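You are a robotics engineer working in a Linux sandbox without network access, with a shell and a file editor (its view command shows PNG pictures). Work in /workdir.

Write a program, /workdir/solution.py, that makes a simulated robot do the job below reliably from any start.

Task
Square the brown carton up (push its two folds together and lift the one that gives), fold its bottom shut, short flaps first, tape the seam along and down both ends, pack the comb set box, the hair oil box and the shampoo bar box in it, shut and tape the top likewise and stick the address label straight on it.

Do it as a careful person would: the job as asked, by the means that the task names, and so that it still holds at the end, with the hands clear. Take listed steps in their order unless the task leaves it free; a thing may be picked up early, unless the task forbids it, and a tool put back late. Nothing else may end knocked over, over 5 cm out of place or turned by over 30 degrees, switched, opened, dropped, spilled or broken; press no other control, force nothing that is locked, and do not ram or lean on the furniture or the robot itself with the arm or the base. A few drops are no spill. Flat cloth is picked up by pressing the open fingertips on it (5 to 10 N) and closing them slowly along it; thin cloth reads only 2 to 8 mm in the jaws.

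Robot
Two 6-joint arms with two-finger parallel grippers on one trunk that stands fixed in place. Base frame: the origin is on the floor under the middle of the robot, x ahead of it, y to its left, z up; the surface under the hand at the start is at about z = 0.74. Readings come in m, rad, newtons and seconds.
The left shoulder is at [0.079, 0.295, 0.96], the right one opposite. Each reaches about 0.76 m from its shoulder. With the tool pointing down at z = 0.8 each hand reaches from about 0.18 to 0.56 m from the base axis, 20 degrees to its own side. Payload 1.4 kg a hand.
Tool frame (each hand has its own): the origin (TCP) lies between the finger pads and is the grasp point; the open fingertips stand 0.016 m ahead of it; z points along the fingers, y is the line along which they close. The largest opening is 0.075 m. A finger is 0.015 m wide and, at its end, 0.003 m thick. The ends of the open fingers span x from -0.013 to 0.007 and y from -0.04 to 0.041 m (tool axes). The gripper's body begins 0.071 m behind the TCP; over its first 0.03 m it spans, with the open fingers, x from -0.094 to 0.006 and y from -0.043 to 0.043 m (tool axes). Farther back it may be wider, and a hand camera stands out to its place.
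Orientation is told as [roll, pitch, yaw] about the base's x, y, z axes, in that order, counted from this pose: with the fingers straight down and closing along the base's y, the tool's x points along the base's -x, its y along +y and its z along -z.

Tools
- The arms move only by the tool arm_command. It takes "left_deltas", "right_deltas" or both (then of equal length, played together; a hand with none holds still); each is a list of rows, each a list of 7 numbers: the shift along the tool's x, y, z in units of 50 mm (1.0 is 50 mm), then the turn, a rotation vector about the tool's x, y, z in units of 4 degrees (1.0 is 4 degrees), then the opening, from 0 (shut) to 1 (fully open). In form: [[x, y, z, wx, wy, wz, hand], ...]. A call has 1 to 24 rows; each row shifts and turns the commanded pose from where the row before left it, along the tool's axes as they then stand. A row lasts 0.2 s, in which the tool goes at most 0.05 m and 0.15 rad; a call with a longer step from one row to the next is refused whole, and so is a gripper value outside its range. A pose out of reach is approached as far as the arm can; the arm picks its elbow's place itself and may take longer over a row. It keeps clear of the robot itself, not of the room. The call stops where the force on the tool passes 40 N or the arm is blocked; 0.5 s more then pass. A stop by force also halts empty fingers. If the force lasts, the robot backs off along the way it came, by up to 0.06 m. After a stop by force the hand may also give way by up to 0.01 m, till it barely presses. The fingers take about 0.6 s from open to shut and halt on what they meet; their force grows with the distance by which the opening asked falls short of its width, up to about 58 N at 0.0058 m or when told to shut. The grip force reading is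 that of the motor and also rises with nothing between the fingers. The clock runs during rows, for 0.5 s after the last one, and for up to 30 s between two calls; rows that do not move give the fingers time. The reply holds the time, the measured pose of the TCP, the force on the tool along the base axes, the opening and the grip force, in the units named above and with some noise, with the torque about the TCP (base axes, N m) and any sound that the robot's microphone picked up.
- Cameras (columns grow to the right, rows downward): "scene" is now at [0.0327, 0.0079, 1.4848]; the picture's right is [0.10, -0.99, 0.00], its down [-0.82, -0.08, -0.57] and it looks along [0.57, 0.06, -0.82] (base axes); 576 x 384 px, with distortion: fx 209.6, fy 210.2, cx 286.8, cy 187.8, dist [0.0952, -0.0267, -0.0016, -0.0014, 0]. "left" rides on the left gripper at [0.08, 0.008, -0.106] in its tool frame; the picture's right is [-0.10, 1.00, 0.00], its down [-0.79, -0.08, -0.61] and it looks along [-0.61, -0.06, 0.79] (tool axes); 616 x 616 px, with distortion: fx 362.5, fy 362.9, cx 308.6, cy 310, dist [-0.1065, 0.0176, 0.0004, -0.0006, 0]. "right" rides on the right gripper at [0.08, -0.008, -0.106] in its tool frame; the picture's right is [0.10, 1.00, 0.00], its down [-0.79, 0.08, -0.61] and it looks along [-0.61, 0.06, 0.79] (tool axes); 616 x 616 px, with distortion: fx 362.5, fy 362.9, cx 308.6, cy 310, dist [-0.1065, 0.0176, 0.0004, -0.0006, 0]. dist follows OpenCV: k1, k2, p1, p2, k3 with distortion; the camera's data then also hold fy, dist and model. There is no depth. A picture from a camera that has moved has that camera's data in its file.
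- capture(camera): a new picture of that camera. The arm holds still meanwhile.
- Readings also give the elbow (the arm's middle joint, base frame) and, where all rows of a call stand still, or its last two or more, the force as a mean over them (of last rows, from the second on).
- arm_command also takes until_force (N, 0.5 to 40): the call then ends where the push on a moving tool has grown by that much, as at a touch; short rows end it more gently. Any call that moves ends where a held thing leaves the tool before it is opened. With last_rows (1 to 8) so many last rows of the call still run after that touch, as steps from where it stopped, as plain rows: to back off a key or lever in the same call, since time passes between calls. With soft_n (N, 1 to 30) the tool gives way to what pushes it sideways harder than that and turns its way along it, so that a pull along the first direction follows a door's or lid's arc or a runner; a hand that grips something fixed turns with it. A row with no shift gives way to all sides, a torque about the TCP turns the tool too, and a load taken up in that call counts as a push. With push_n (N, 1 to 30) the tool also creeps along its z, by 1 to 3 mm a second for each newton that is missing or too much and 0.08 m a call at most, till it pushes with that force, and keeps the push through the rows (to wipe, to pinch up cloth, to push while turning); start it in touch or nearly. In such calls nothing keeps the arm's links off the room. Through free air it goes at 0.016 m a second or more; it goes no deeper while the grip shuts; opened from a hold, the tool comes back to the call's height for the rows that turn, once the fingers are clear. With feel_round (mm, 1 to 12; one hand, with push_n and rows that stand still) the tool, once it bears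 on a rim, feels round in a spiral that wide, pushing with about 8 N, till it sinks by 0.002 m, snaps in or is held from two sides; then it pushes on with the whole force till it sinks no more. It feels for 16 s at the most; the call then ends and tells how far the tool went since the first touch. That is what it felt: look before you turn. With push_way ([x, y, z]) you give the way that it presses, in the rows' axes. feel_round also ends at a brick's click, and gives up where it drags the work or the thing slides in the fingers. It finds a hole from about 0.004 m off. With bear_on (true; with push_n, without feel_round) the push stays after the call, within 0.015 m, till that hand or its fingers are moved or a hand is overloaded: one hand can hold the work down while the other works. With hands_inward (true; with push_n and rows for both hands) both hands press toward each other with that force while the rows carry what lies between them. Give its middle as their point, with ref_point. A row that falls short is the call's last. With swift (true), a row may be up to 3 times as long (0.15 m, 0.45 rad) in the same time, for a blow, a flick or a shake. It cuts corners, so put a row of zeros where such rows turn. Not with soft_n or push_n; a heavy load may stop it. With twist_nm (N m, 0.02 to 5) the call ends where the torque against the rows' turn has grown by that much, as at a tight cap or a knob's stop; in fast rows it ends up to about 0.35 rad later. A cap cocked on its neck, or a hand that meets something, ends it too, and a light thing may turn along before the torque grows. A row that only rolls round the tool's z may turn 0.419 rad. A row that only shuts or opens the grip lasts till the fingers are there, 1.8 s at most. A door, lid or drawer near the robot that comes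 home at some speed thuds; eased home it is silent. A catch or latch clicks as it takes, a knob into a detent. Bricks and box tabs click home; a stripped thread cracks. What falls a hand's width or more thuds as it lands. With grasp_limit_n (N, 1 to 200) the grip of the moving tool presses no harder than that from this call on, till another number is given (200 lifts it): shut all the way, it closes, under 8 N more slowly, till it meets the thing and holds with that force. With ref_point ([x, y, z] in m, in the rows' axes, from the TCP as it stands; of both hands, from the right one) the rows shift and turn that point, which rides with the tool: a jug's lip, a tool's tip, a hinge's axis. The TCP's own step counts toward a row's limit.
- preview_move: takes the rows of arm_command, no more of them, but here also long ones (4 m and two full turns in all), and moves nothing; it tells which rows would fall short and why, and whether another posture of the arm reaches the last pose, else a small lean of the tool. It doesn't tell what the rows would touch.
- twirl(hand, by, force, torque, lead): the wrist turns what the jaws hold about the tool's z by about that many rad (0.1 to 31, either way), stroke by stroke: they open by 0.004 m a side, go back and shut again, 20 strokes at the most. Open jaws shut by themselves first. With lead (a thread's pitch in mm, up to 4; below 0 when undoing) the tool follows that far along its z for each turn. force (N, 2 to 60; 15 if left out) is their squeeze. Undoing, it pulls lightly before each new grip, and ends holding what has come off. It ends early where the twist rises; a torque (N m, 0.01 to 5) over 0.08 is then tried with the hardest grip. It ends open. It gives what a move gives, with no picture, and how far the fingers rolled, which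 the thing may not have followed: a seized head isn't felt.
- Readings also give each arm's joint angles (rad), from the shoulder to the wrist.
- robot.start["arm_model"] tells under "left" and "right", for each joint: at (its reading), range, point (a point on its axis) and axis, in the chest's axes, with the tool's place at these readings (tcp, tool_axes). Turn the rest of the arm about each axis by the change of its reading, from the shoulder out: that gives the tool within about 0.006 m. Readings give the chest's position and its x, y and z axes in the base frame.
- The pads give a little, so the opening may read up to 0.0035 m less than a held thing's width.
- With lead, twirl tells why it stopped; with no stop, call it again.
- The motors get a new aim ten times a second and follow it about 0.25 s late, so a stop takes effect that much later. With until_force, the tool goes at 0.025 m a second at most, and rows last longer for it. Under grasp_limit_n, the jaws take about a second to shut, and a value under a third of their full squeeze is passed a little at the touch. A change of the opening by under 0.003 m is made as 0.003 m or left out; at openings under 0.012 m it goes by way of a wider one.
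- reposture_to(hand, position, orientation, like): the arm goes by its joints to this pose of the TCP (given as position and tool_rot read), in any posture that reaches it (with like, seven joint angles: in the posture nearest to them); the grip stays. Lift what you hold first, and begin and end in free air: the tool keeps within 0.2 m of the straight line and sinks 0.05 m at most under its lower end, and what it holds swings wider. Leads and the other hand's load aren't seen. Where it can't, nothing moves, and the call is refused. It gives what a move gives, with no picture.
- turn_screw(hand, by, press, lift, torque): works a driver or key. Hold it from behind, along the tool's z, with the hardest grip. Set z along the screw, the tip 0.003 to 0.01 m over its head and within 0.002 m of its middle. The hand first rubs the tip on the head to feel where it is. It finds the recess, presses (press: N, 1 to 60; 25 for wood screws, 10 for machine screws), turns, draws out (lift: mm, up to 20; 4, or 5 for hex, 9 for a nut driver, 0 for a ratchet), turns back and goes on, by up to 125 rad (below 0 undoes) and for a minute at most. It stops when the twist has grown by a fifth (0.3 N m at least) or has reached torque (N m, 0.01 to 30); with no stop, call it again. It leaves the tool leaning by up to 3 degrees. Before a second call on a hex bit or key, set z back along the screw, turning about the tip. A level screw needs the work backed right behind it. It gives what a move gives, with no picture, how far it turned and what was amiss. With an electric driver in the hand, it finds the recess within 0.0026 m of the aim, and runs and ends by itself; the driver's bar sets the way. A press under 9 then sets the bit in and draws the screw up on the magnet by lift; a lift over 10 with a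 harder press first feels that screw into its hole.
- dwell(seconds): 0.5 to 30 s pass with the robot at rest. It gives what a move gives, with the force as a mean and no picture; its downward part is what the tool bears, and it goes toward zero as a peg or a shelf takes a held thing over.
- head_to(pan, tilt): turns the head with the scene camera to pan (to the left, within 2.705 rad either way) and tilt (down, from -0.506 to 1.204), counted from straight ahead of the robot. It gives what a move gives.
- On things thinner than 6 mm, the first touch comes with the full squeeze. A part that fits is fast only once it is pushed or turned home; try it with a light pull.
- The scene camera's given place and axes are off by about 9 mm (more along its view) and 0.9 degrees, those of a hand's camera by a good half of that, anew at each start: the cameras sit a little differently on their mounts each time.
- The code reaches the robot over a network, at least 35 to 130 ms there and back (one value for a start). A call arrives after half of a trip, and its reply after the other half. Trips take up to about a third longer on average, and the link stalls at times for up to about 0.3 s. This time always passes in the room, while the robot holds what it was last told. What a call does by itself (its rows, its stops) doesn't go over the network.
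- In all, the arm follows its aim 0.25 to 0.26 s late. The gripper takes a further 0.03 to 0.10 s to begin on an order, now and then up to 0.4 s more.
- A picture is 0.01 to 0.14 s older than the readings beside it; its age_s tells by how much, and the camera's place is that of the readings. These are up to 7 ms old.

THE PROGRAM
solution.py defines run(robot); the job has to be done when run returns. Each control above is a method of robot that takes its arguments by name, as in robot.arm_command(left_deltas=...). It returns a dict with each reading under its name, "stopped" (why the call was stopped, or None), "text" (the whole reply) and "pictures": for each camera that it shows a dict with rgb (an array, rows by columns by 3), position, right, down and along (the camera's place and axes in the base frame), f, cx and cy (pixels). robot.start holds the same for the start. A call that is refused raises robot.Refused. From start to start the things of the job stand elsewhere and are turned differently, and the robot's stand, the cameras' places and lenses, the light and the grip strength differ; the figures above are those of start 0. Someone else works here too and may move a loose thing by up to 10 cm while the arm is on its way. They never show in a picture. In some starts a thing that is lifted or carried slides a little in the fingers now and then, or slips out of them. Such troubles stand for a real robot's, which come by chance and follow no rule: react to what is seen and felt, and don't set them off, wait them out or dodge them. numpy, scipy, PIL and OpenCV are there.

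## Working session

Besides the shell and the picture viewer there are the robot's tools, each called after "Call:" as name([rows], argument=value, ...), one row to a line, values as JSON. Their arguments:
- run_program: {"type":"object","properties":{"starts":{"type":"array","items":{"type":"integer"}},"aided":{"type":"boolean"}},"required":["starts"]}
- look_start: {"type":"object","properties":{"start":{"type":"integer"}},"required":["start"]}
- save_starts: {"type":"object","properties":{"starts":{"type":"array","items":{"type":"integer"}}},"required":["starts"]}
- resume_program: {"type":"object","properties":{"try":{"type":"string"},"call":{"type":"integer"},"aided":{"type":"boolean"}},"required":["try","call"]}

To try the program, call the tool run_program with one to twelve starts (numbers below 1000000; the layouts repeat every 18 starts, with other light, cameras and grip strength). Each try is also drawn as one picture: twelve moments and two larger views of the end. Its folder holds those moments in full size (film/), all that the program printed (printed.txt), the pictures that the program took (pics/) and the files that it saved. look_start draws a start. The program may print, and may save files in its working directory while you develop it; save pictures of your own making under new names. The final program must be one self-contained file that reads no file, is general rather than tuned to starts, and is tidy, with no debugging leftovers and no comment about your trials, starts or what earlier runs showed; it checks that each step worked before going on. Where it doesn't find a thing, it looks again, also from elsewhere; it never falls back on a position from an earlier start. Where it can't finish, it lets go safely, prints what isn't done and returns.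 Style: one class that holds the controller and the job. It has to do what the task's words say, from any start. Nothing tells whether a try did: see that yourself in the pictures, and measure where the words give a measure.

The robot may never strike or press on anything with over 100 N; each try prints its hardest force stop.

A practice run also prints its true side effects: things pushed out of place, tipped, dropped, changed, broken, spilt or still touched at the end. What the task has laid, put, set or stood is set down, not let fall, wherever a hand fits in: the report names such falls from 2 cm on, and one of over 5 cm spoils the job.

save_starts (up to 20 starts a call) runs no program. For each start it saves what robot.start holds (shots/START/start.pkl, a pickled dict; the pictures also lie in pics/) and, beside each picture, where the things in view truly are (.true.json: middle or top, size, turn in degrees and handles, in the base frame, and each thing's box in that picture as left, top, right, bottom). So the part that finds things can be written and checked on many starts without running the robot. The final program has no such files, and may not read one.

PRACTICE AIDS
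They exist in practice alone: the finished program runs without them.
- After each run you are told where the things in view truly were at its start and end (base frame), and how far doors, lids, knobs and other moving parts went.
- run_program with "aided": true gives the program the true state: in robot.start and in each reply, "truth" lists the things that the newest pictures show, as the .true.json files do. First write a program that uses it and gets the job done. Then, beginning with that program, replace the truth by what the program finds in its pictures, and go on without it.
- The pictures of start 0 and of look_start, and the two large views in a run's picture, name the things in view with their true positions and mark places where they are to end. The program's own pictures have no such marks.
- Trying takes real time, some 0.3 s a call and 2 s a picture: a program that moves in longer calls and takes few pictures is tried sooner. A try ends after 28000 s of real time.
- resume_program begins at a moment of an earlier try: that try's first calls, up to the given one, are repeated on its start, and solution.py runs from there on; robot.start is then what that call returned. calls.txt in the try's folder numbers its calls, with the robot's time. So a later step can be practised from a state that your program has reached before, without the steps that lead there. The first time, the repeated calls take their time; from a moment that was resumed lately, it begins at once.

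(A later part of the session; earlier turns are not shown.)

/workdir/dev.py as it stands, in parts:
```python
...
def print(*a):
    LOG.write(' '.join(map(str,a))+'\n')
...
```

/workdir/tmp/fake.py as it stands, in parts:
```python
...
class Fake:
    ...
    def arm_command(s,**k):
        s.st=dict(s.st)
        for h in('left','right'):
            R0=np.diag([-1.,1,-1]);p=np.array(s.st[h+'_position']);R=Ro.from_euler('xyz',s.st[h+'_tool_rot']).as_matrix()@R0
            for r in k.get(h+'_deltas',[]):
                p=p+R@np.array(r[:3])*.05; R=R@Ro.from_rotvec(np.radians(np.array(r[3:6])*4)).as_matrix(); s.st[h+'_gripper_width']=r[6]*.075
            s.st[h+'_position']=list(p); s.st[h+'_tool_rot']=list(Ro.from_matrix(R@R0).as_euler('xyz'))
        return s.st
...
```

View /workdir/tmp/m.png

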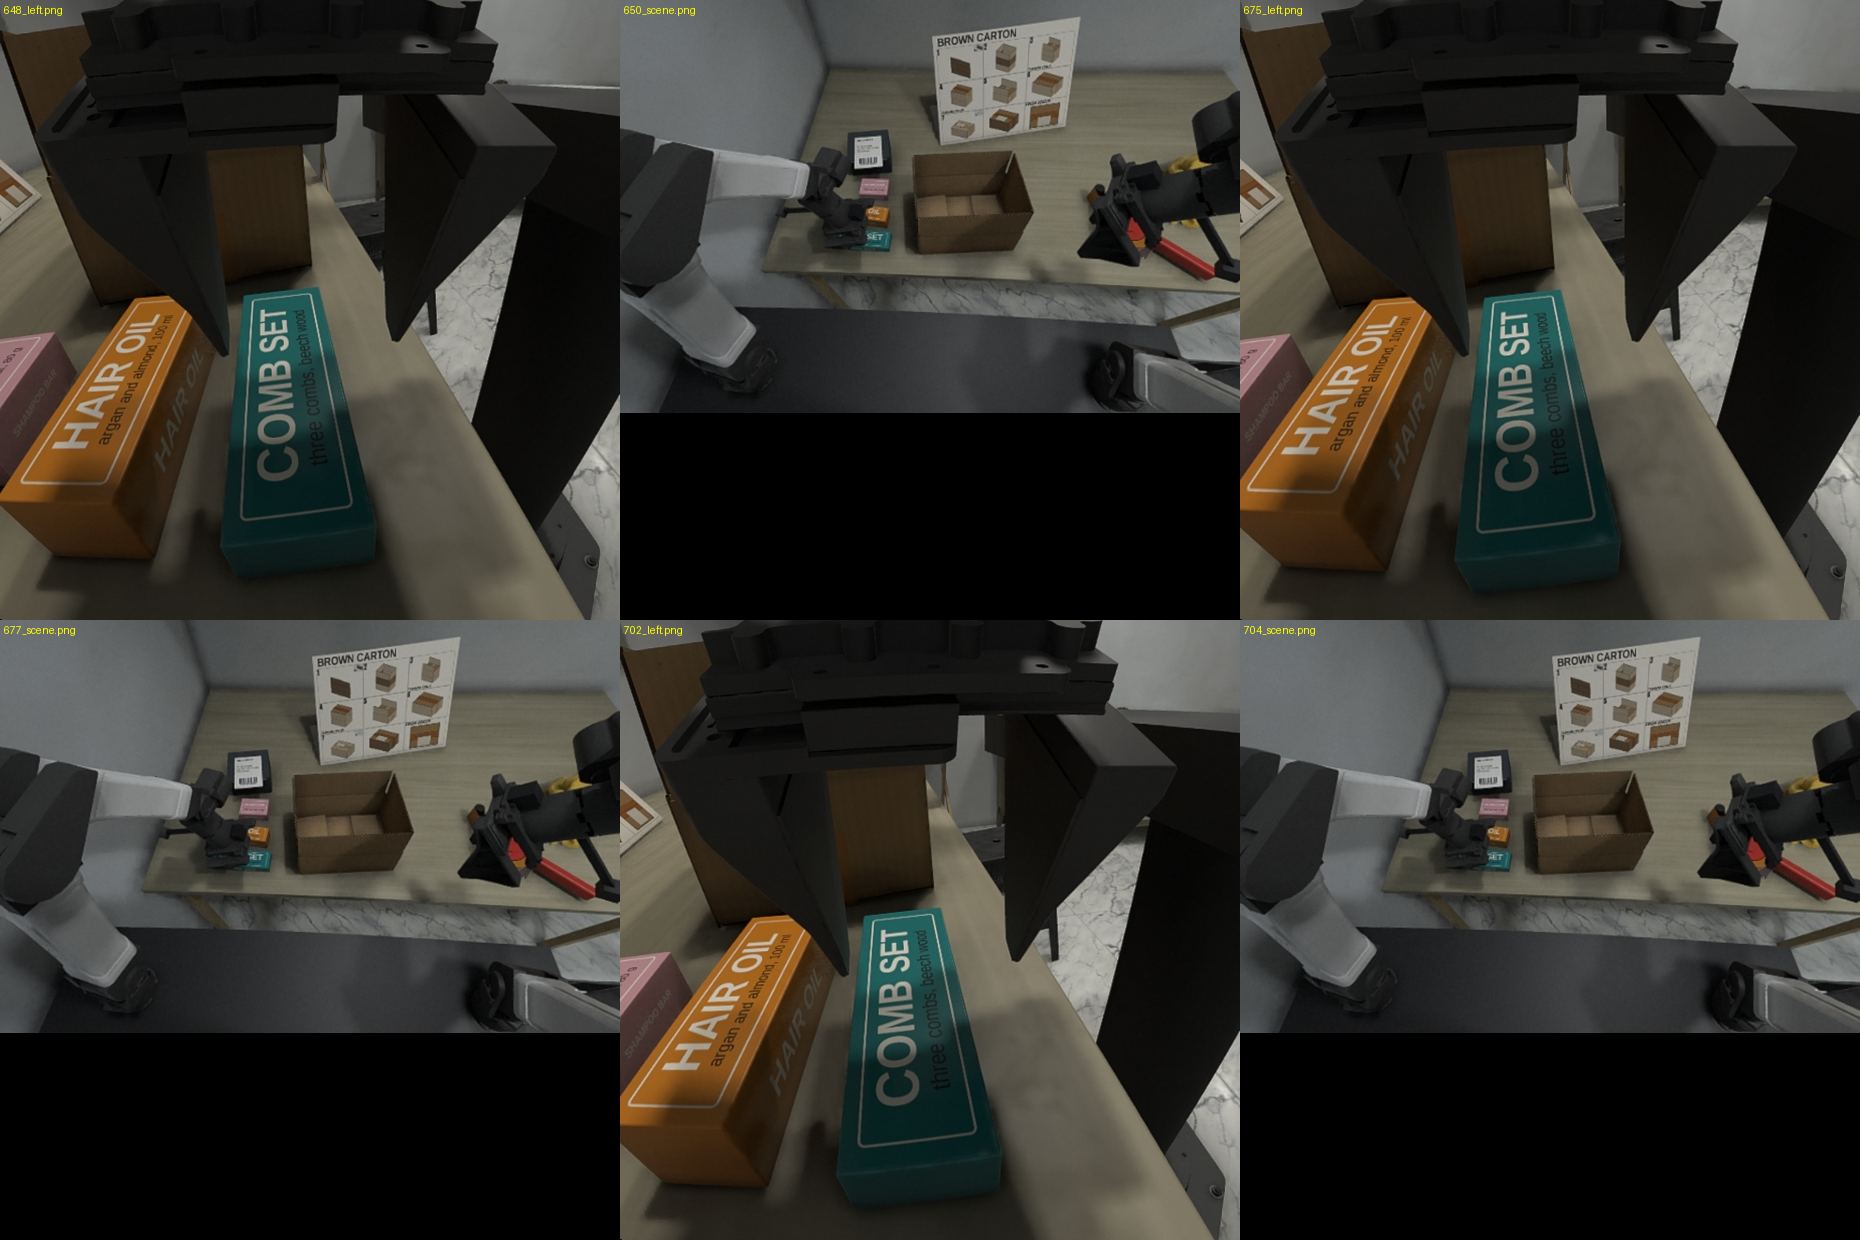

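```bash
cd /workdir && cat src/15_travel.py; grep -n "astray" src/*.py; grep -n -A25 "def resync" dev.py
```

```text
    # ------------------------------------------------------------------ ways through free air

    def by_joints(self, hand, start, end):
        """Tool poses on the way that turns every joint evenly, from one set of angles to another."""
        count = int(np.abs(start - end).max() / 0.095) + 1
        return (self.true_pose(hand, start + (end - start) * t) for t in np.arange(1, count + 1) / count)

    def way(self, hand, goal, opening):
        """Joint angles that lead to a goal clear of everything known, or None. A tree of ways grows from each end."""
        other, boxes, ends = HANDS[hand == "left"], self.surroundings(), (self.aim[hand], goal)
        other = self.balls(other, self.aim[other], self.opening[other])

        def gaps(frame):
            centres, radii = self.balls(hand, frame, opening)
            return np.r_[self.gap_between((centres, radii), other) - self.leeway, self.body_gap(hand, frame, (centres, radii)),
                         np.min(distances(centres, *boxes) - radii[:, None], axis=0)]

        def clear(frame):
            needed = [gap + 0.1 * max(0.02, np.linalg.norm(frame[:3, 3] - end[:3, 3])) - 0.005 for gap, end in zip(tight, ends)]
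            return np.all(gaps(frame) > np.minimum(np.minimum(*needed), 0.022))

        def free(start, end):
            return all(map(clear, self.by_joints(hand, start, end)))

        tight, chance = [gaps(end) for end in ends], np.random.default_rng(0)
        trees = [[[self.motor_angles(hand, end)]] for end in ends]
        for i in range(2500):
            branch = trees[i % 2][chance.integers(len(trees[i % 2]))]
            if i:
                stride = chance.choice((0.04, 0.1, 0.25))
                frame = self.true_pose(hand, branch[-1] + chance.normal(size=6) * stride * chance.integers(2))
                frame = shifted(frame, (chance.normal(size=3) + 0.7 * Z) * stride / 4)
                q = self.motor_angles(hand, frame)
                if self.reach(hand, [frame]) < 0.04 or not free(branch[-1], q):
                    continue
                branch = branch + [q]
                trees[i % 2].append(branch)
            facing = min(trees[1 - i % 2], key=lambda b: np.linalg.norm(b[-1] - branch[-1]))
            if free(branch[-1], facing[-1]):
                stops = (branch + facing[::-1])[::-1 if i % 2 else 1]
                for k in range(len(stops) - 2, 0, -1):
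                    if free(stops[k - 1], stops[k + 1]):
                        del stops[k]
                return stops
        return None

    def travel(self, hand, goal, opening=None):
        """Go to a pose through free air, with a short halt at each bend of the way."""
        opening = self.opening[hand] if opening is None else opening
        if self.rehearsing:
            return self.judge({hand: [(opening, 0 * Z, goal)]})
        for tries_left in (2, 1, 0):
            narrow = min(opening, self.opening[hand])
            stops = self.way(hand, goal, narrow)
            self.check(stops, f"the {hand} arm finds no free way")
            legs = [list(self.by_joints(hand, start, end)) for start, end in zip(stops, stops[1:])]
            path = [frame for leg in legs for frame in leg + leg[-1:]][:-2]
            try:
                self.move(**{hand: [(frame, narrow, 0 * Z) for frame in path] + [(goal, opening, 0 * Z)]}, speed=1.25)
                return self.regain_command(hand) if hand in self.astray else None
            except Failed:
                if self.state["stopped"] or not tries_left:
                    raise

    def regain_command(self, hand):
        """A pose out of reach leaves the robot with a command that is not known; tell it the present one outright."""
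        frame = self.command[hand]
        lag = self.joints_for(hand, frame)[0] - self.pushing(hand, self.joints_for(hand, self.reading(hand))[0])
        if hand not in self.astray and np.abs(lag).max() < 0.045:
            return
        with contextlib.suppress(Failed):
            self.call("reposture_to", hand=hand, position=frame[:3, 3].tolist(), like=self.state[hand + "_joint angles"],
                      orientation=Rotation.from_matrix(frame[:3, :3] @ TOOL_DOWN).as_euler("xyz").tolist())
            self.astray.discard(hand)
src/00_head.py:261:        self.leeway, self.astray = 0.012, set()
src/10_motion.py:194:                self.command[h], self.push[h], self.astray = self.reading(h), np.zeros(3), set()
src/10_motion.py:197:                self.astray.add(h)
src/15_travel.py:61:                return self.regain_command(hand) if hand in self.astray else None
src/15_travel.py:70:        if hand not in self.astray and np.abs(lag).max() < 0.045:
src/15_travel.py:75:            self.astray.discard(hand)
111:def resync(c,run_,call):
112-    c.__dict__.update(pickle.load(open(f'/workdir/runs/{run_}/obs_{call}.pkl','rb'))[0]);c.state=c.robot.start;c.n=call
113-    for h in HANDS: c.command[h]=c.reading(h);c.aim[h]=c.tool(h);c.drag[h]=np.zeros(6);c.push[h]=np.zeros(3);c.opening[h]=c.width(h);c.regain_command(h)
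```

```bash
cd /workdir && grep -n "regain_command" src/*.py; cat src/35_look.py; grep -n -E "JOINT_" src/00_head.py; sed -n 300,420p runs/111_start234/calls.txt | awk '{printf "%s:%s:%s  ", $1,$2,substr($4,1,4)}'; grep -c reposture runs/111_start*/calls.txt; grep reposture runs/111_start234/calls.txt
```

```text
src/15_travel.py:61:                return self.regain_command(hand) if hand in self.astray else None
src/15_travel.py:66:    def regain_command(self, hand):
src/35_look.py:20:                self.regain_command(h)

    # ------------------------------------------------------------------ keeping track of things

    def within_reach(self, hand, frame):
        """A pose near this one that keeps well off the joints' limits."""
        q = np.clip(self.motor_angles(hand, frame), JOINT_LOW + (0.12, 0.12, 0.5, 0.12, 0.12, 0.12), JOINT_HIGH - 0.12)
        return self.true_pose(hand, q)

    def lookout(self, hand, target, wrist):
        """A pose with the wrist at a place, from which a hand's camera sees a point."""
        rotation = tool_axes(target - wrist + 0.07 * Z, -Z - 0.5 * X) @ rot(Y, 18)
        return self.within_reach(hand, pose(wrist + rotation @ (0.044, 0, 0.1663), rotation))

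    def withdraw(self, target, post=0):
        """Take the free hands away to where they look at a point."""
        for h in sorted(HANDS, key=lambda h: -self.aim[h][2, 3]):
            if not self.held[h]:
                self.travel(h, self.lookout(h, target, np.array(LOOKOUTS[post]) * (1, SIDE[h], 1)), FULL_OPENING)
            if not self.rehearsing:
                self.regain_command(h)

    def centre(self, name):
        return solids(self.parts(name))[0][:, :3, 3].mean(0)

    def spreads(self, name):
        """How far each number of a thing's state may be off."""
        if name in self.held.values():
            return np.array([0.006] * 3 + [4.0] * 3)
        if name != "carton":
            return np.pad(ON_TABLE, (0, len(self.things[name]) - 6))
        return np.r_[ON_TABLE, 8 if self.stance == "lying" else 2, 0, [12 * (self.stance in STANDING)] * 3]

    def evidence(self, view, name):
        """At half size: +1 where a view shows a thing's colours, -1 where it does not and 0 where the thing would be hidden."""
        (height, width), origin = view["valid"].shape, view["frame"][:3, 3]
        lines = self.sight_lines(view, np.mgrid[4:width:8, 4:height:8].T.reshape(-1, 2).astype(float)) @ view["frame"][:3, :3].T
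        ranges = first_hit(origin, lines, *self.surroundings(name, *self.fixtures)).reshape(height // 8, -1)
        free = np.kron(ranges > np.linalg.norm(self.centre(name) - origin) - 0.08, np.ones((4, 4)))
        return (2.0 * self.patches(view, view["rgb"][::2, ::2], self.colours[name]) - 1) * self.clear_of_robot(view)[::2, ::2] * free

    def rough_fit(self, name, views):
        """Shift, turn and bend a thing till it best covers its colour in the views."""
        evidence = [self.evidence(view, name) for view in views]
        start, spreads = self.things[name], self.spreads(name)
        free = np.flatnonzero(spreads)
        flap = free >= ANGLES["near"]

        def state(x):
            return start + spreads * (x @ np.eye(len(start))[free])

        def cost(x, _):
            frames, sizes = solids(self.parts(name, state(x)))
            corners = np.array([apply(f, CORNERS * s) for f, s in zip(frames, sizes)])
            covered = 0
            for view, colour in zip(views, evidence):
                mask = np.zeros(colour.shape, np.uint8)
                for pixels in self.project(view, corners):
                    cv2.fillConvexPoly(mask, cv2.convexHull(np.clip(pixels * 8, -8e4, 8e4).astype(np.int32)), 1, shift=4)
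                covered += colour[mask > 0].sum()
            return np.abs(x) @ np.where(flap, 10, 3) - covered

        low, high = (np.where(flap, (limit - start[free]) / spreads[free], span) for limit, span in ((-30, -5), (110, 5)))
        self.things[name] = state(minimise(cost, np.zeros(len(free)), low, high, finest=0.015)[0])

    def near_flap(self, views):
        """The near flap stands before the carton's own brown, so its angle is told by the contrast along its edges."""
        angles, parts, score = np.arange(max(-20, self.angle("near") - 56), 81, 2), self.parts("carton"), 0
        span = parts.pop(1)[1][1]
        others = solids(parts + sum(self.obstacles("carton").values(), []))
        edge = [(0, y * span, FLAP) for y in np.linspace(-0.45, 0.45, 14)] + [(0, y * span, z) for y in (-0.5, 0.5) for z in (0.045, 0.06, 0.075)]
        points, beside = (np.vstack([apply(self.hinge("near", a), edge + step * np.repeat([Y, Z], (14, 6), 0)) for a in angles])
                          for step in (0, 0.004))
        for view in views:
            origin, pixels, radius = view["frame"][:3, 3], self.project(view, points), 2 if view["camera"] == "scene" else 4
            normals = (self.project(view, beside) - pixels)[:, ::-1] * (1, -1)
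            normals /= np.linalg.norm(normals, axis=1, keepdims=True) + 1e-9
            rgb, clear = self.sample(view, pixels[:, None] + np.arange(-radius, radius + 1)[:, None] * normals[:, None])
            ranges, light = np.linalg.norm(points - origin, axis=1), np.log(rgb.sum(2) + 30)
            in_sight = clear.all(1) & (first_hit(origin, (points - origin) / ranges[:, None], *others) > ranges - 0.01)
            contrast = np.minimum(5 * np.abs(light[:, 2:] - light[:, :-2]).max(1), 1)
            score += (in_sight * (contrast - 0.4)).reshape(len(angles), -1).sum(1)
        score = score - 3 * np.minimum(np.abs(angles - self.angle("near")) / 15, 1)
        return angles[score.argmax()] if score.max() > 6 else self.angle("near")

    def locate(self, name, views):
        """Correct a thing's state from views; returns the part of its outline that was found.

        Colours may mislead in deep shade, so where little is found, the outline alone is tried.
        """
        before, found = self.things[name], []
        self.rough_fit(name, views)
        for self.things[name] in (self.things[name], before):
            if name == "carton" and self.stance in STANDING:
                self.fit({name: self.spreads(name)}, views, (6, 4))
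                self.bend(near=self.near_flap(views))
            agreement, count = self.fit({name: self.spreads(name)}, views, (6, 4, 3))[name]
            if name == "carton":
                self.bend(far=min(self.angle("far"), 90))
            found.append((agreement * min(1, count / 25), self.things[name]))
            if found[0][0] > 0.4:
                break
        agreement, self.things[name] = max(found, key=lambda f: f[0])
        return agreement

    def tipped(self, name):
        """The states of a thing that lies on another of its sides."""
        x, y, z, roll, _, yaw, *size = self.things[name]
        if name == "gun":
            return [np.array([x, y, 2 * TABLE + GUN_HEIGHT - z, 180 - abs(roll), 0, yaw])]
        sizes = [s for s in itertools.permutations(size) if s[0] < s[1] and s[2] < 0.1 and s != tuple(size)] if name in BOXES else []
        return [np.r_[x, y, TABLE + s[2] / 2, 0, 0, yaw, s] for s in sizes]

    def observe(self, name):
        """Look at a thing and correct its state. Where it is not as expected, it may be as last seen, elsewhere or tipped."""
        guesses = [(self.stance, self.things[name])]
        stance, state = self.last_seen[name]
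        if not np.array_equal(state, self.things[name]):
            guesses.append((stance if name == "carton" else self.stance, state))
        target, views, half = self.centre(name), [], 180 if name == "gun" else 90
        tries = [*itertools.product(((), range(-32, 33, 4), range(36, 2 * half - 35, 4)), guesses),
                 *[(range(-half, half, 4), (self.stance, state)) for state in self.tipped(name)]]
        for post in range(len(LOOKOUTS)):
            self.withdraw(target, post)
            if name in self.held.values():
                return
            views += self.looks(*CAMERAS)
            found = []
            for turns, (self.stance, self.things[name]) in tries:
                if turns:
                    self.search(name, views, self.things[name][5] + turns)
                found.append((self.locate(name, views) - 0.03 * bool(turns), self.stance, self.things[name]))
                if found[-1][0] > 0.65:
                    break
            agreement, self.stance, self.things[name] = max(found, key=lambda f: f[0])
            if agreement > 0.55 - 0.05 * post:
                self.last_seen[name] = self.stance, self.things[name]
                return
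            target = self.centre(name)
            self.stance, self.things[name] = guesses[0]
        raise Failed(f"the {name} is not to be found")

    def glance(self, name):
        """With the hands about to touch a thing, make sure that it still stands where it was seen."""
        if self.rehearsing:
            return
        views, before = self.looks(*CAMERAS), self.things[name]
        in_sight = sum(self.outline(v, name, 4, self.colours[name])[0] for v in views)
        agreement = self.locate(name, views)
        change = np.abs(self.things[name] - before)
        if in_sight > 25 and (agreement < 0.2 or np.hypot(*change[:2]) > 0.012 or change[5] > 8):
            raise Failed(f"the {name} has been moved")
        if name == "carton" or agreement < 0.45:
            self.things[name] = before
31:JOINT_LOW = np.array([-2.583, -1.536, 0.035, -1.536, 0.035, -2.059])
32:JOINT_HIGH = np.array([3.019, 2.059, 3.054, 1.536, 3.107, 2.059])
33:JOINT_FLEX = np.array([0, 0.0012, 0, 0.0075, 0.016, 0.016])
34:JOINT_STIFFNESS = np.array([80.0, 80.0, 80.0, 10.0, 10.0, 10.0])
35:JOINT_FRICTION = np.array([0.004, 0.010, 0.010, 0.007, 0.007, 0.006])
300:487.6:arm_  301:488.6:arm_  302:490.9:arm_  303:494.7:arm_  304:499.0:arm_  305:500.2:dwel  306:500.3:capt  307:500.4:capt  308:500.6:capt  309:502.5:arm_  310:505.4:arm_  311:506.6:dwel  312:506.7:capt  313:506.9:capt  314:507.0:capt  315:516.0:arm_  316:520.0:arm_  317:521.2:dwel  318:521.4:capt  319:521.5:capt  320:521.6:capt  321:523.0:arm_  322:523.8:arm_  323:524.6:arm_  324:525.7:arm_  325:526.7:arm_  326:530.4:arm_  327:531.2:arm_  328:536.7:arm_  329:541.3:arm_  330:542.5:dwel  331:542.6:capt  332:542.8:capt  333:542.9:capt  334:548.8:arm_  335:550.0:dwel  336:550.1:capt  337:550.2:capt  338:550.4:capt  339:551.4:arm_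  340:552.3:arm_  341:553.1:arm_  342:553.9:arm_  343:554.7:arm_  344:556.0:arm_  345:556.8:arm_  346:557.6:arm_  347:558.5:arm_  348:559.3:arm_  349:560.6:arm_  350:561.7:arm_  351:563.3:arm_  352:566.4:arm_  353:567.6:dwel  354:567.7:capt  355:567.9:capt  356:568.0:capt  357:569.3:arm_  358:570.1:arm_  359:572.6:arm_  360:576.7:arm_  361:577.6:arm_  362:579.2:dwel  363:580.4:arm_  364:581.6:arm_  365:585.6:arm_  366:589.0:arm_  367:590.2:dwel  368:590.3:capt  369:590.5:capt  370:590.6:capt  371:593.4:arm_  372:596.0:arm_  373:597.2:dwel  374:597.4:capt  375:597.5:capt  376:597.7:capt  377:599.3:dwel  378:599.5:capt  379:599.6:capt  380:599.7:capt  381:603.2:arm_  382:604.0:arm_  383:605.3:dwel  384:605.4:capt  385:606.6:arm_  386:607.9:dwel  387:608.0:capt  388:608.8:arm_  389:612.5:arm_  390:613.4:arm_  391:615.8:arm_  392:617.0:dwel  393:617.2:capt  394:617.3:capt  395:617.5:capt  396:628.3:arm_  397:629.5:dwel  398:629.7:capt  399:629.8:capt  400:629.9:capt  401:631.0:arm_  402:632.0:arm_  403:632.8:arm_  404:634.0:arm_  405:634.9:arm_  406:635.7:arm_  407:636.5:arm_  408:637.4:arm_  409:638.7:arm_  410:639.7:arm_  411:641.7:arm_  412:644.8:arm_  413:645.8:arm_  414:647.1:arm_  415:647.9:arm_  416:648.9:arm_  417:650.2:arm_  418:651.6:arm_  419:656.8:arm_  420:658.0:dwel  runs/111_start234/calls.txt:0
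runs/111_start235/calls.txt:2
runs/111_start236/calls.txt:0
runs/111_start237/calls.txt:0
runs/111_start238/calls.txt:1
runs/111_start239/calls.txt:0
runs/111_start240/calls.txt:0
runs/111_start241/calls.txt:1
runs/111_start242/calls.txt:0
runs/111_start243/calls.txt:0
runs/111_start244/calls.txt:0
runs/111_start245/calls.txt:0
```

```bash
cd /workdir && cat src/38_plan.py; cat dev.py
```

```text
    # ------------------------------------------------------------------ rehearsal

    def strain(self, what, margin, comfort):
        """Count a margin that is less than comfortable: 1 where nothing is left of it."""
        self.strains[what] = max(self.strains.get(what, 0), max(0, 1 - margin / comfort) ** 2)
        if self.rehearsing and sum(self.strains.values()) > self.tolerated:
            raise Failed("the step is too strained")

    def judge(self, rows):
        """Go through rows in thought, minding the joints' limits and the gaps around the arms."""
        for h, listed in rows.items():
            self.strain((h, "reach"), self.reach(h, [frame for _, _, frame in listed]), 0.1)
        passed = {h: [] for h in rows}
        for row in zip(*rows.values()):
            for h, (self.opening[h], self.push[h], self.aim[h]) in zip(rows, row):
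                if self.push[h].any():
                    q = self.pushing(h, self.motor_angles(h, self.aim[h]))
                    self.strain((h, "reach"), min(np.min(q - JOINT_LOW), np.min(JOINT_HIGH - q)) + 0.05, 0.1)
            arms = {h: self.balls(h, self.aim[h], self.opening[h]) for h in HANDS}
            self.strain("arms", self.gap_between(*arms.values()) - self.leeway + 0.005, 0.015)
            for h in rows:
                self.strain((h, "body"), self.body_gap(h, self.aim[h], arms[h]), 0.012)
                passed[h].append(np.column_stack(arms[h]))
        for name, boxes in self.obstacles().items():
            for h in rows:
                balls = np.array(passed[h])
                if name in self.touched:
                    balls = balls[:, -12:]
                elif name == "carton" and self.stance in STANDING:
                    balls[..., 3] += 0.01
                elif name == "table":
                    balls = balls[:, np.r_[2:8, 10:22, -12:0]]
                balls = balls.reshape(-1, 4)
                gap = np.min(distances(balls[:, :3], *solids(boxes)) - balls[:, 3:])
                self.strain((h, name), max(gap, gap / 8) if name.startswith("cloth") else gap, 0.008)

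    def sweep(self, name, *places):
        """Note that a thing passes through these places; in a rehearsal, mind what it would meet there."""
        if not self.rehearsing:
            return
        frames, sizes = solids(self.parts(name, whole=True))
        part, local, _ = edge_points(sizes, 0.03)
        local = apply(inverse(self.place(name)), placed(frames[part], local))
        points = np.vstack([apply(place, local) for place in places])
        for other, boxes in {**self.obstacles(name, "table"), "trunk": [(pose(TRUNK[0]), TRUNK[1])]}.items():
            gap = distances(points, *solids(boxes)).min()
            self.strain((name, other), min(gap, 6 * gap), 0.015)

    def stand(self, name, place):
        """Note that a thing comes to stand at a place; in a rehearsal, mind that it has room there.

        The standing carton needs the table under at least half of its near wall.
        """
        self.put(name, place)
        self.sweep(name, place)
        margin = self.inland(self.centre(name)) - (0.05 if name == "gun" else 0.025)
        if name == "carton" and self.stance in STANDING:
            margin = min(margin - 0.025, self.inland(apply(place, -WIDTH / 2 * X)) - 0.005)
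        self.strain((name, "table"), min(margin, 8 * margin), 0.05)

    def inland(self, point):
        """How far a point lies inside the table's near edge."""
        return apply(inverse(self.table_corner), point)[0]

    def rehearse(self, step, values, tolerated=np.inf):
        """How much a step would strain; the rehearsal is given up past what is tolerated."""
        before = {n: getattr(self, n) for n in CHANGING}
        self.__dict__.update({n: copy.copy(value) for n, value in before.items()})
        self.rehearsing, self.strains, self.tolerated = True, {}, tolerated
        try:
            with contextlib.suppress(Failed):
                step(**values)
        finally:
            self.__dict__.update(before, rehearsing=False)
        return sum(self.strains.values())

    def plan(self, step, **settings):
        """The least strain of a step and the values for it; each setting is given as (preferred, lowest, highest)."""
        preferred, low, high = np.array(list(settings.values()), float).reshape(-1, 3).T

        def cost(x, best):
            fee = np.sum(((x - preferred) / (high - low)) ** 2)
            return fee + (self.rehearse(step, dict(zip(settings, x)), best - fee) if fee < best else 0)

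        best, least = minimise(cost, preferred, low, high, enough=0.05) if settings else ((), 0)
        if 5 < least < 100:
            start, first = None, np.inf
            for x in np.random.default_rng(0).uniform(low, high, (60, len(low))):
                start, first = min((start, first), (x, cost(x, first)), key=lambda found: found[1])
            best = min((best, least), minimise(cost, start, low, high, enough=0.05), key=lambda found: found[1])[0]
        values = dict(zip(settings, best))
        return self.rehearse(step, values), values

    def do(self, step, **settings):
        """Do a step with the values that strain least."""
        strain, values = self.plan(step, **settings)
        self.check(strain < MOST_STRAIN, "there is no room for it")
        step(**values)

    def choose(self, steps, start=None, **settings):
        """The strain, the step and the values of the first of these steps that is easy, or else of the easiest.

        With a start, the carton may first be slid to a station that is sought from there.
        """
        planned = []
        for step in steps:
            strain, values = self.plan(step, **settings)
            if start is not None and strain > 1:
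                strain = min(strain, self.station(step, start, **settings)[0])
            planned.append((strain, step, values))
            if strain < 1:
                break
        return min(planned, key=lambda p: p[0])

    def usual(self, what):
        """The usual place for a step. Where the robot stands askew, it moves to the side on which the table is nearer.

        If that leaves no table under the gun, it lies along the table's edge.
        """
        place = STATIONS[what] + ASKEW * yaw_of(self.table_corner)
        if what != "gun" or self.inland((*place[:2], TABLE)) > 0:
            return place
        along_edge = apply(inverse(self.table_corner), self.chest)[1] - 0.65
        return np.r_[apply(self.table_corner, (0.09, along_edge, 0))[:2], yaw_of(self.table_corner) - 90]

    @staticmethod
    def around(x, y, yaw, span=1.0, prefix=""):
        """Settings for a place on the table."""
        return {prefix + name: (value, value - span * reach, value + span * reach)
                for name, value, reach in (("x", x, 0.15), ("y", y, 0.15), ("yaw", yaw, 45))}

    def station(self, step, start, **settings):
        """The least strain of a step and the carton's best place for it, sought from a place (x, y, yaw) or else from where it is."""
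        def there(x, y, yaw, **values):
            self.sweep("carton", *[blend(self.place("carton"), on_table(x, y, yaw), t) for t in (0.5, 0.75)])
            self.stand("carton", on_table(x, y, yaw))
            step(**values)

        def slid(slide, x, y, yaw, **values):
            slide(x, y, yaw, **{name: values.pop("slide " + name) for name in ways})
            self.withdraw(self.centre("carton"))
            step(**values)

        (slides, ways), found = self.sliding(), [(np.inf, start)]
        for origin, span, enough in ((start, 0.3, 0.5), (start, 1.0, 3), (self.things["carton"][[0, 1, 5]], 0.5, 0)):
            strain, values = self.plan(there, **self.around(*origin, span), **settings)
            if strain > MOST_STRAIN:
                continue
            if self.choose(slides, **self.around(values["x"], values["y"], values["yaw"], 0.04), **ways)[0] > 1.5:
                both = dict(self.around(*origin, span), **settings, **{"slide " + n: way for n, way in ways.items()})
                strain, _, values = self.choose([functools.partial(slid, slide) for slide in slides], **both)
            found.append((strain, (values["x"], values["y"], values["yaw"])))
            if min(found)[0] < enough:
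                break
        return min(found)

    def make_room(self, step, start, **settings):
        """Slide the carton to a better place if it stands badly for a step. A poor place may be a halt on the way to a good one."""
        least = np.inf
        for _ in range(3):
            strain = self.plan(step, **settings)[0]
            if strain > 1 and least > 5:
                least, place = self.station(step, start, **settings)
            if strain < max(1, least + 0.7) or strain < least + 3 and np.all(np.abs(self.things["carton"][[0, 1, 5]] - place) < (0.006, 0.008, 3)):
                return
            slides, ways = self.sliding()
            ways.update(self.around(*place, 0.04))
            self.do(self.choose(slides, **ways)[1], **ways)
            self.observe("carton")

    def work(self, step, start, **settings):
        self.make_room(step, start, **settings)
        self.do(step, **settings)

# ---- development wrapper: logging, marks
import pickle, time, os, sys, traceback
np.set_printoptions(precision=3, suppress=True, linewidth=220, legacy='1.25')
LOG=open('log.txt','w',buffering=1)
def print(*a):
    LOG.write(' '.join(map(str,a))+'\n')
def nm(f): return getattr(f,'__name__',None) or f.func.__name__+str(tuple(round(a,3) if isinstance(a,float) else getattr(a,'__name__','then') if callable(a) else a for a in f.args))
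def caller(skip=('judge','move','travel','both','sweep','stand','play','call','wait','grip','settle','dwell','follow','send')):
    f=sys._getframe(2)
    while f.f_code.co_name in skip: f=f.f_back
    return f'{f.f_code.co_name}+{f.f_lineno-f.f_code.co_firstlineno}'
TRUE={'carton':'brown carton','label':'address label','gun':'red tape gun'}
class Dev(CartonPacker):
    where={}
    def __init__(s, robot):
        s.n=0; s.pic=0; s.truth={}; s.cpu=time.process_time(); s.stage=0
        if 'RESUME' in globals():
            s.robot=robot; s.state=robot.start
            s.restore(RESUME); s.pic=0
        else: super().__init__(robot)
    def call(s,name,**k):
        if s.rehearsing: return s.state
        r=super().call(name,**k); s.n+=1
        if name=='reposture_to': print(f'   #{s.n} REGAIN',k['hand'])
        if name=='capture': s.pic+=1
        if r['stopped'] or 'out of reach' in r['text']: print(f'   #{s.n} STOP',caller(),str(r['stopped'])[:150],[l[:170] for l in r['text'].split('\n') if 'out of reach' in l],{h:(np.linalg.norm(s.command[h][:3,3]-s.reading(h)[:3,3]).round(3)) for h in HANDS})
        for l in r['text'].split('\n'):
            if l.startswith('heard'): print(f'     ~#{s.n}',caller(),l[:90])
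        if r.get('truth'): s.truth.update({x['name']:{**x,'call':s.n} for x in r['truth']})
        return r
    def play(s,rows):
        super().play(rows)
        w=caller()
        if not w.startswith(('withdraw','survey')): print(f'       .#{s.n}',w,*[f"{h[0]} miss {(s.miss(h)*1e3).round(0)} F {felt(s,h)} w {s.width(h)*1e3:.0f}" for h in rows])
    def strain(s,w,m,c):
        if s.tolerated==np.inf and max(0,1-m/c)**2>s.strains.get(w,0): s.where[w]=caller()
        super().strain(w,m,c)
    def top(c): return ' '.join(f"{'-'.join(k) if isinstance(k,tuple) else k}={v:.1f}@{c.where.get(k)}" for k,v in sorted(c.strains.items(),key=lambda t:-t[1]) if v>.15)
    def do(s,step,**k):
        st,v=s.plan(step,**k)
        print(f" DO #{s.n} {nm(step)} {st:.2f}",*[f'{a}={b:.3g}' for a,b in v.items()],s.top())
        s.check(st<MOST_STRAIN,'there is no room for it');step(**v)
    def told(s,name):
        t=s.truth.get(TRUE.get(name,name));x=s.things[name]
        out=f'{x[:2]} {x[5]:.1f} '+(str(x[6:].round(0)) if name=='carton' else '')
        if not t or t['call']<s.n-3: return out+' (no truth)'
        c=np.array(t['centre'][:2]);yaw=t['yaw']+(0 if name=='gun' else 90)
        if name=='carton':
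            T=s.truth;W=[v['now'] if 'back' not in n else 180-v['now'] for n,v in T.items() if n.endswith('wall') and v['call']>=s.n-3]
            if s.stance!='lying': c=min((c+k*(rot(Z,yaw)@X)[:2]*.085 for k in(1,-1)),key=lambda p:np.linalg.norm(p-x[:2]))
            out+=f" TRUE W={W[0] if W else -1:.0f} "+' '.join(sorted(f"{''.join(w[0] for w in n.split()[2:4])}={v['now']:.0f}" for n,v in T.items() if n.endswith('flap') and abs(v['now'])>.5))
        return out+f" off {((x[:2]-c)*1e3).round(0)} {wrapped(x[5]-yaw,180):.1f} tilt {t['tilt']}"+(f" z {t['centre'][2]} mine {x[2:5]} {x[6:]}" if name!='carton' and (t['tilt']>5 or x[3]) else '')
    def locate(s,name,views):
        s.q=super().locate(name,views);s.qs.append(round(s.q,2));s.dviews=views;return s.q
    def dump(s,name):
        pickle.dump(({k:getattr(s,k) for k in('things','fixtures','errors','table_corner','stance','table_colour','held','colours')},s.before,[{k:v for k,v in w.items() if k not in('rgb','valid','clear')} for w in s.dviews],s.pic),open(f'obs_{s.n}.pkl','wb'))
    def observe(s,name):
        if s.rehearsing: return super().observe(name)
        s.qs=[];s.before=s.things[name]
        try: super().observe(name)
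        finally:
            print(f'  SEE #{s.n} p{s.pic} {name} q',s.qs,s.told(name))
            if s.qs: s.dump(name)
    def glance(s,name):
        if s.rehearsing: return
        s.qs=[];s.before=s.things[name]
        try: super().glance(name)
        finally: print(f'    glance #{s.n} p{s.pic} {name} q',s.qs,s.told(name));s.dump(name)
    def tape_contrast(s):
        r=super().tape_contrast();print(f'  TAPE #{s.n} p{s.pic}',' '.join('.' if np.isinf(x) else f'{x*100:.0f}' for x in np.concatenate(r)));return r
    def packed_share(s,name):
        r=super().packed_share(name);print(f'  PACKED #{s.n}',name,round(r,2));return r
    def mark(s,name):
        d={k:v for k,v in s.__dict__.items() if k not in('robot','cpu','dviews') and not callable(v)}; d['state']={k:v for k,v in s.state.items() if k!='pictures'}
        pickle.dump(d,open(f'mark_{name}.pkl','wb')); print(f'=== MARK {name} at call {s.n} t={s.state["time_s"]:.0f} cpu={time.process_time()-s.cpu:.0f}')
    def restore(s,what):
        run_,name=what.split()
        s.__dict__.update(pickle.load(open(f'/workdir/runs/{run_}/mark_{name}.pkl','rb')))
        for k in BOXES:
            if k in s.things and len(s.things[k])==6: s.things[k]=np.r_[s.things[k],BOXES[k]];s.last_seen[k]=s.stance,s.things[k]
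    drops=[]
    def send(s,deltas,sent=None):
        if s.rehearsing or not s.drops or not sent: return super().send(deltas,sent)
        stage,name,k=s.drops[0];h='right' if name=='gun' else 'left'
        s.carry=getattr(s,'carry',0)+(h in sent) if s.held[h]==name and s.stage>=stage else 0
        if s.carry<k: return super().send(deltas,sent)
        n=max(1,int(len(sent[h])*(.3+.7*((s.n*.618)%1))));super().send({a:r[:n] for a,r in deltas.items()})
        for a in sent: s.opening[a],s.push[a],s.command[a]=sent[a][n-1];s.aim[a]=s.tool(a)
        s.drops=s.drops[1:];print(f'  DROP #{s.n}',name,caller(),n,len(sent[h]),s.aim[h][:3,3])
        super().send({h+'_deltas':[[0]*6+[.9]]});s.wait(2);super().send({h+'_deltas':[[0]*7]});s.opening[h]=0;s.carry=0;s.state={**s.state,'stopped':'dropped'}
        raise Failed('let fall on purpose')
def felt(c,h):
    """force that the working point exerts, from the springs' deflection"""
    q=c.joints_for(h,c.reading(h))[0];qc=c.joints_for(h,c.command[h])[0]
    tau=(qc-q)*JOINT_STIFFNESS-c.torques(h,q,(c.load[h][0]*Z,c.load[h][1]))
    J=np.column_stack([c.torques(h,q,(e,c.working_point[h])) for e in np.eye(3)]);w=1/(JOINT_FRICTION*JOINT_STIFFNESS)
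    return np.linalg.lstsq(J*w[:,None],tau*w,rcond=None)[0].round(0)
def torque(c,h):
    q=c.joints_for(h,c.reading(h))[0];qc=c.joints_for(h,c.command[h])[0];f,P,A=c.links(h,q)
    return ' T '+str(np.linalg.solve(np.hstack([np.cross(A,f[:3,3]-P),A]),(qc-q)*JOINT_STIFFNESS)[3:].round(2))
def job(c,last=99):
    if 'RESUME' not in globals():
        c.survey();print(list(c.fixtures));c.mark(0)
    for i,(what,st) in enumerate(c.stages()):
        if c.stage<=i<last: st();c.stage=i+1;c.mark(i+1)
def run(robot):
    try: experiment(Dev(robot))
    except Failed as e: print('FAILED',e)
    except Exception: print('CRASH',traceback.format_exc())
def resync(c,run_,call):
    c.__dict__.update(pickle.load(open(f'/workdir/runs/{run_}/obs_{call}.pkl','rb'))[0]);c.state=c.robot.start;c.n=call
    for h in HANDS: c.command[h]=c.reading(h);c.aim[h]=c.tool(h);c.drag[h]=np.zeros(6);c.push[h]=np.zeros(3);c.opening[h]=c.width(h);c.regain_command(h)
```

```bash
cd /workdir && cat > solution.py <<'E'
import numpy as np
from scipy.spatial.transform import Rotation as R
D=np.diag([-1.,1,-1])
def run(robot):
    s=robot.start
    print(s['stopped'], s['left_position'], s['left_contact_force'], s['right_position'])
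    def rows(h,v,n=2):
        M=R.from_euler('xyz',s[h+'_tool_rot']).as_matrix()@D
        return [[*map(float,M.T@np.array(v)/n/0.05),0,0,0,1.0]]*n
    def show(t,r): print(t,*[(h,np.round((np.array(r[h+'_position'])-s[h+'_position'])*1e3,1).tolist(),np.round(np.degrees(np.array(r[h+'_tool_rot'])-s[h+'_tool_rot']),2).tolist()) for h in('left','right')])
    show('dwell',robot.dwell(seconds=1))
    def both(v): return robot.arm_command(left_deltas=rows('left',v),right_deltas=rows('right',v))
    show('up',both((0,0,.08)))
    both((0,0,-.03));show('as reset',robot.dwell(seconds=1))
    for h in('left','right'):
        try: robot.reposture_to(hand=h,position=(np.array(s[h+'_position'])+(0,0,.08)).tolist(),orientation=list(s[h+'_tool_rot']),like=s[h+'_joint angles'])
        except robot.Refused as e: print(e)
    show('told',robot.dwell(seconds=1))
    both((0,0,-.03));show('as told',robot.dwell(seconds=1))
E
sed -n 355,365p runs/111_start234/calls.txt
```

```text
355 567.9 s capture
356 568.0 s capture
357 569.3 s arm_command
358 570.1 s arm_command
359 572.6 s arm_command
360 576.7 s arm_command
361 577.6 s arm_command
362 579.2 s dwell
363 580.4 s arm_command
364 581.6 s arm_command
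365 585.6 s arm_command
```

Call:
resume_program(try="111_start234", call=360)

```text
start 234: the program ran to its end; ended at 588 s after 9 calls; force stops 0; side effects: none; picture: runs/112_start234/film.png
truly, at the start (base frame, m): brown carton middle [0.486, -0.035, 0.742], turned -89.0 degrees; comb set box middle [0.358, 0.193, 0.753], turned -91.0 degrees; brown carton inside top [0.441, -0.036, 0.828], turned -89.0 degrees; hair oil box middle [0.429, 0.188, 0.76], turned -95.0 degrees; shampoo bar box middle [0.516, 0.18, 0.756], turned -90.0 degrees; address label middle [0.606, 0.202, 0.815], turned -81.0 degrees; brown carton left bottom flap middle [0.395, -0.002, 0.749], turned to 0.0 degrees (shut 90.0, open 0.0); brown carton front bottom flap middle [0.392, -0.037, 0.742], turned to 0.0 degrees (shut 90.0, open 0.0); brown carton back bottom flap middle [0.396, -0.207, 0.752], turned to 0.0 degrees (shut 90.0, open 0.0); brown carton left wall middle [0.485, 0.0, 0.749], turned to 2.0 degrees (shut 90.0, open 0.0); brown carton right bottom flap middle [0.4, -0.242, 0.745], turned to -0.0 degrees (shut 90.0, open 0.0); brown carton back wall middle [0.489, -0.205, 0.752], turned to 178.0 degrees (shut 90.0, open 0.0); brown carton left top flap middle [0.575, 0.002, 0.749], turned to 0.0 degrees (shut 90.0, open 0.0); brown carton front top flap middle [0.58, -0.033, 0.742], turned to 0.0 degrees (shut 90.0, open 0.0); brown carton back top flap middle [0.583, -0.203, 0.752], turned to 0.0 degrees (shut 90.0, open 0.0); label feeder middle [0.632, 0.206, 0.777], turned -81.0 degrees
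truly, at the end (base frame, m): brown carton middle [0.355, -0.138, 0.876], turned -43.0 degrees; comb set box middle [0.358, 0.193, 0.753], turned -91.0 degrees; brown carton inside top [0.414, -0.075, 0.921], turned -43.0 degrees; hair oil box middle [0.429, 0.188, 0.76], turned -95.0 degrees; shampoo bar box middle [0.516, 0.18, 0.756], turned -90.0 degrees; address label middle [0.606, 0.202, 0.815], turned -81.0 degrees; brown carton left bottom flap middle [0.357, -0.024, 0.917], turned to 97.8 degrees (shut 90.0, open 0.0); brown carton back bottom flap middle [0.455, -0.04, 0.955], turned to 50.1 degrees (shut 90.0, open 0.0); brown carton front bottom flap middle [0.378, -0.113, 0.953], turned to 53.6 degrees (shut 90.0, open 0.0); brown carton left wall middle [0.327, 0.006, 0.876], turned to 87.7 degrees (shut 90.0, open 0.0); brown carton back wall middle [0.478, -0.015, 0.876], turned to 92.3 degrees (shut 90.0, open 0.0); brown carton right bottom flap middle [0.475, -0.129, 0.918], turned to 96.9 degrees (shut 90.0, open 0.0); red tape gun middle [0.588, -0.472, 0.769], turned 82.0 degrees; brown carton left top flap middle [0.328, 0.005, 0.787], turned to 1.2 degrees (shut 90.0, open 0.0); brown carton back top flap middle [0.477, -0.016, 0.783], turned to 0.6 degrees (shut 90.0, open 0.0); brown carton front top flap middle [0.355, -0.138, 0.783], turned to 1.0 degrees (shut 90.0, open 0.0)
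truly, parts that move: brown carton left bottom flap turns from 90 (shut) to 0 (open) degrees: 0 at the start, -0.4 to 161.5 on the way, 97.8 at the end; brown carton front bottom flap turns from 90 (shut) to 0 (open) degrees: 0 at the start, -0.5 to 90.6 on the way, 53.6 at the end; brown carton back bottom flap turns from 90 (shut) to 0 (open) degrees: 0 at the start, -10.6 to 88.4 on the way, 50.1 at the end; brown carton left wall turns from 90 (shut) to 0 (open) degrees: 2 at the start, 2 to 134.1 on the way, 87.7 at the end; brown carton right bottom flap turns from 90 (shut) to 0 (open) degrees: -0 at the start, -0.9 to 160.1 on the way, 96.9 at the end; brown carton back wall turns from 90 (shut) to 0 (open) degrees: 178 at the start, 45.9 to 178 on the way, 92.3 at the end; brown carton left top flap turns from 90 (shut) to 0 (open) degrees: 0 at the start, 0 to 2.2 on the way, 1.2 at the end; brown carton front top flap turns from 90 (shut) to 0 (open) degrees: 0 at the start, -7.2 to 2.1 on the way, 1 at the end
stopped in row 16 (right hand): the held thing left the tool; the commanded pose is now the measured one [0.3578, -0.0174, 0.9584] [-0.3, 0.7, 2.8] [0.5333, -0.4655, 0.9032]
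dwell ('left', [0.0, -0.1, 0.2], [-0.11, 0.0, -0.06]) ('right', [0.0, 0.0, 0.1], [0.0, 0.0, 0.0])
up ('left', [-1.6, 2.3, 69.7], [0.29, 1.72, -0.11]) ('right', [-0.8, -0.9, 72.1], [-0.46, 0.63, -0.11])
as reset ('left', [-1.2, 2.5, 37.0], [0.46, 2.58, -0.11]) ('right', [1.1, -0.6, 54.1], [0.17, -0.29, 0.0])
told ('left', [0.7, 0.6, 75.2], [0.17, 0.74, 0.0]) ('right', [-0.5, 0.4, 72.4], [-0.46, 0.63, 0.0])
as told ('left', [0.8, 0.2, 45.8], [0.17, 0.8, 0.0]) ('right', [0.6, -0.2, 52.9], [0.17, -0.29, 0.06])
```

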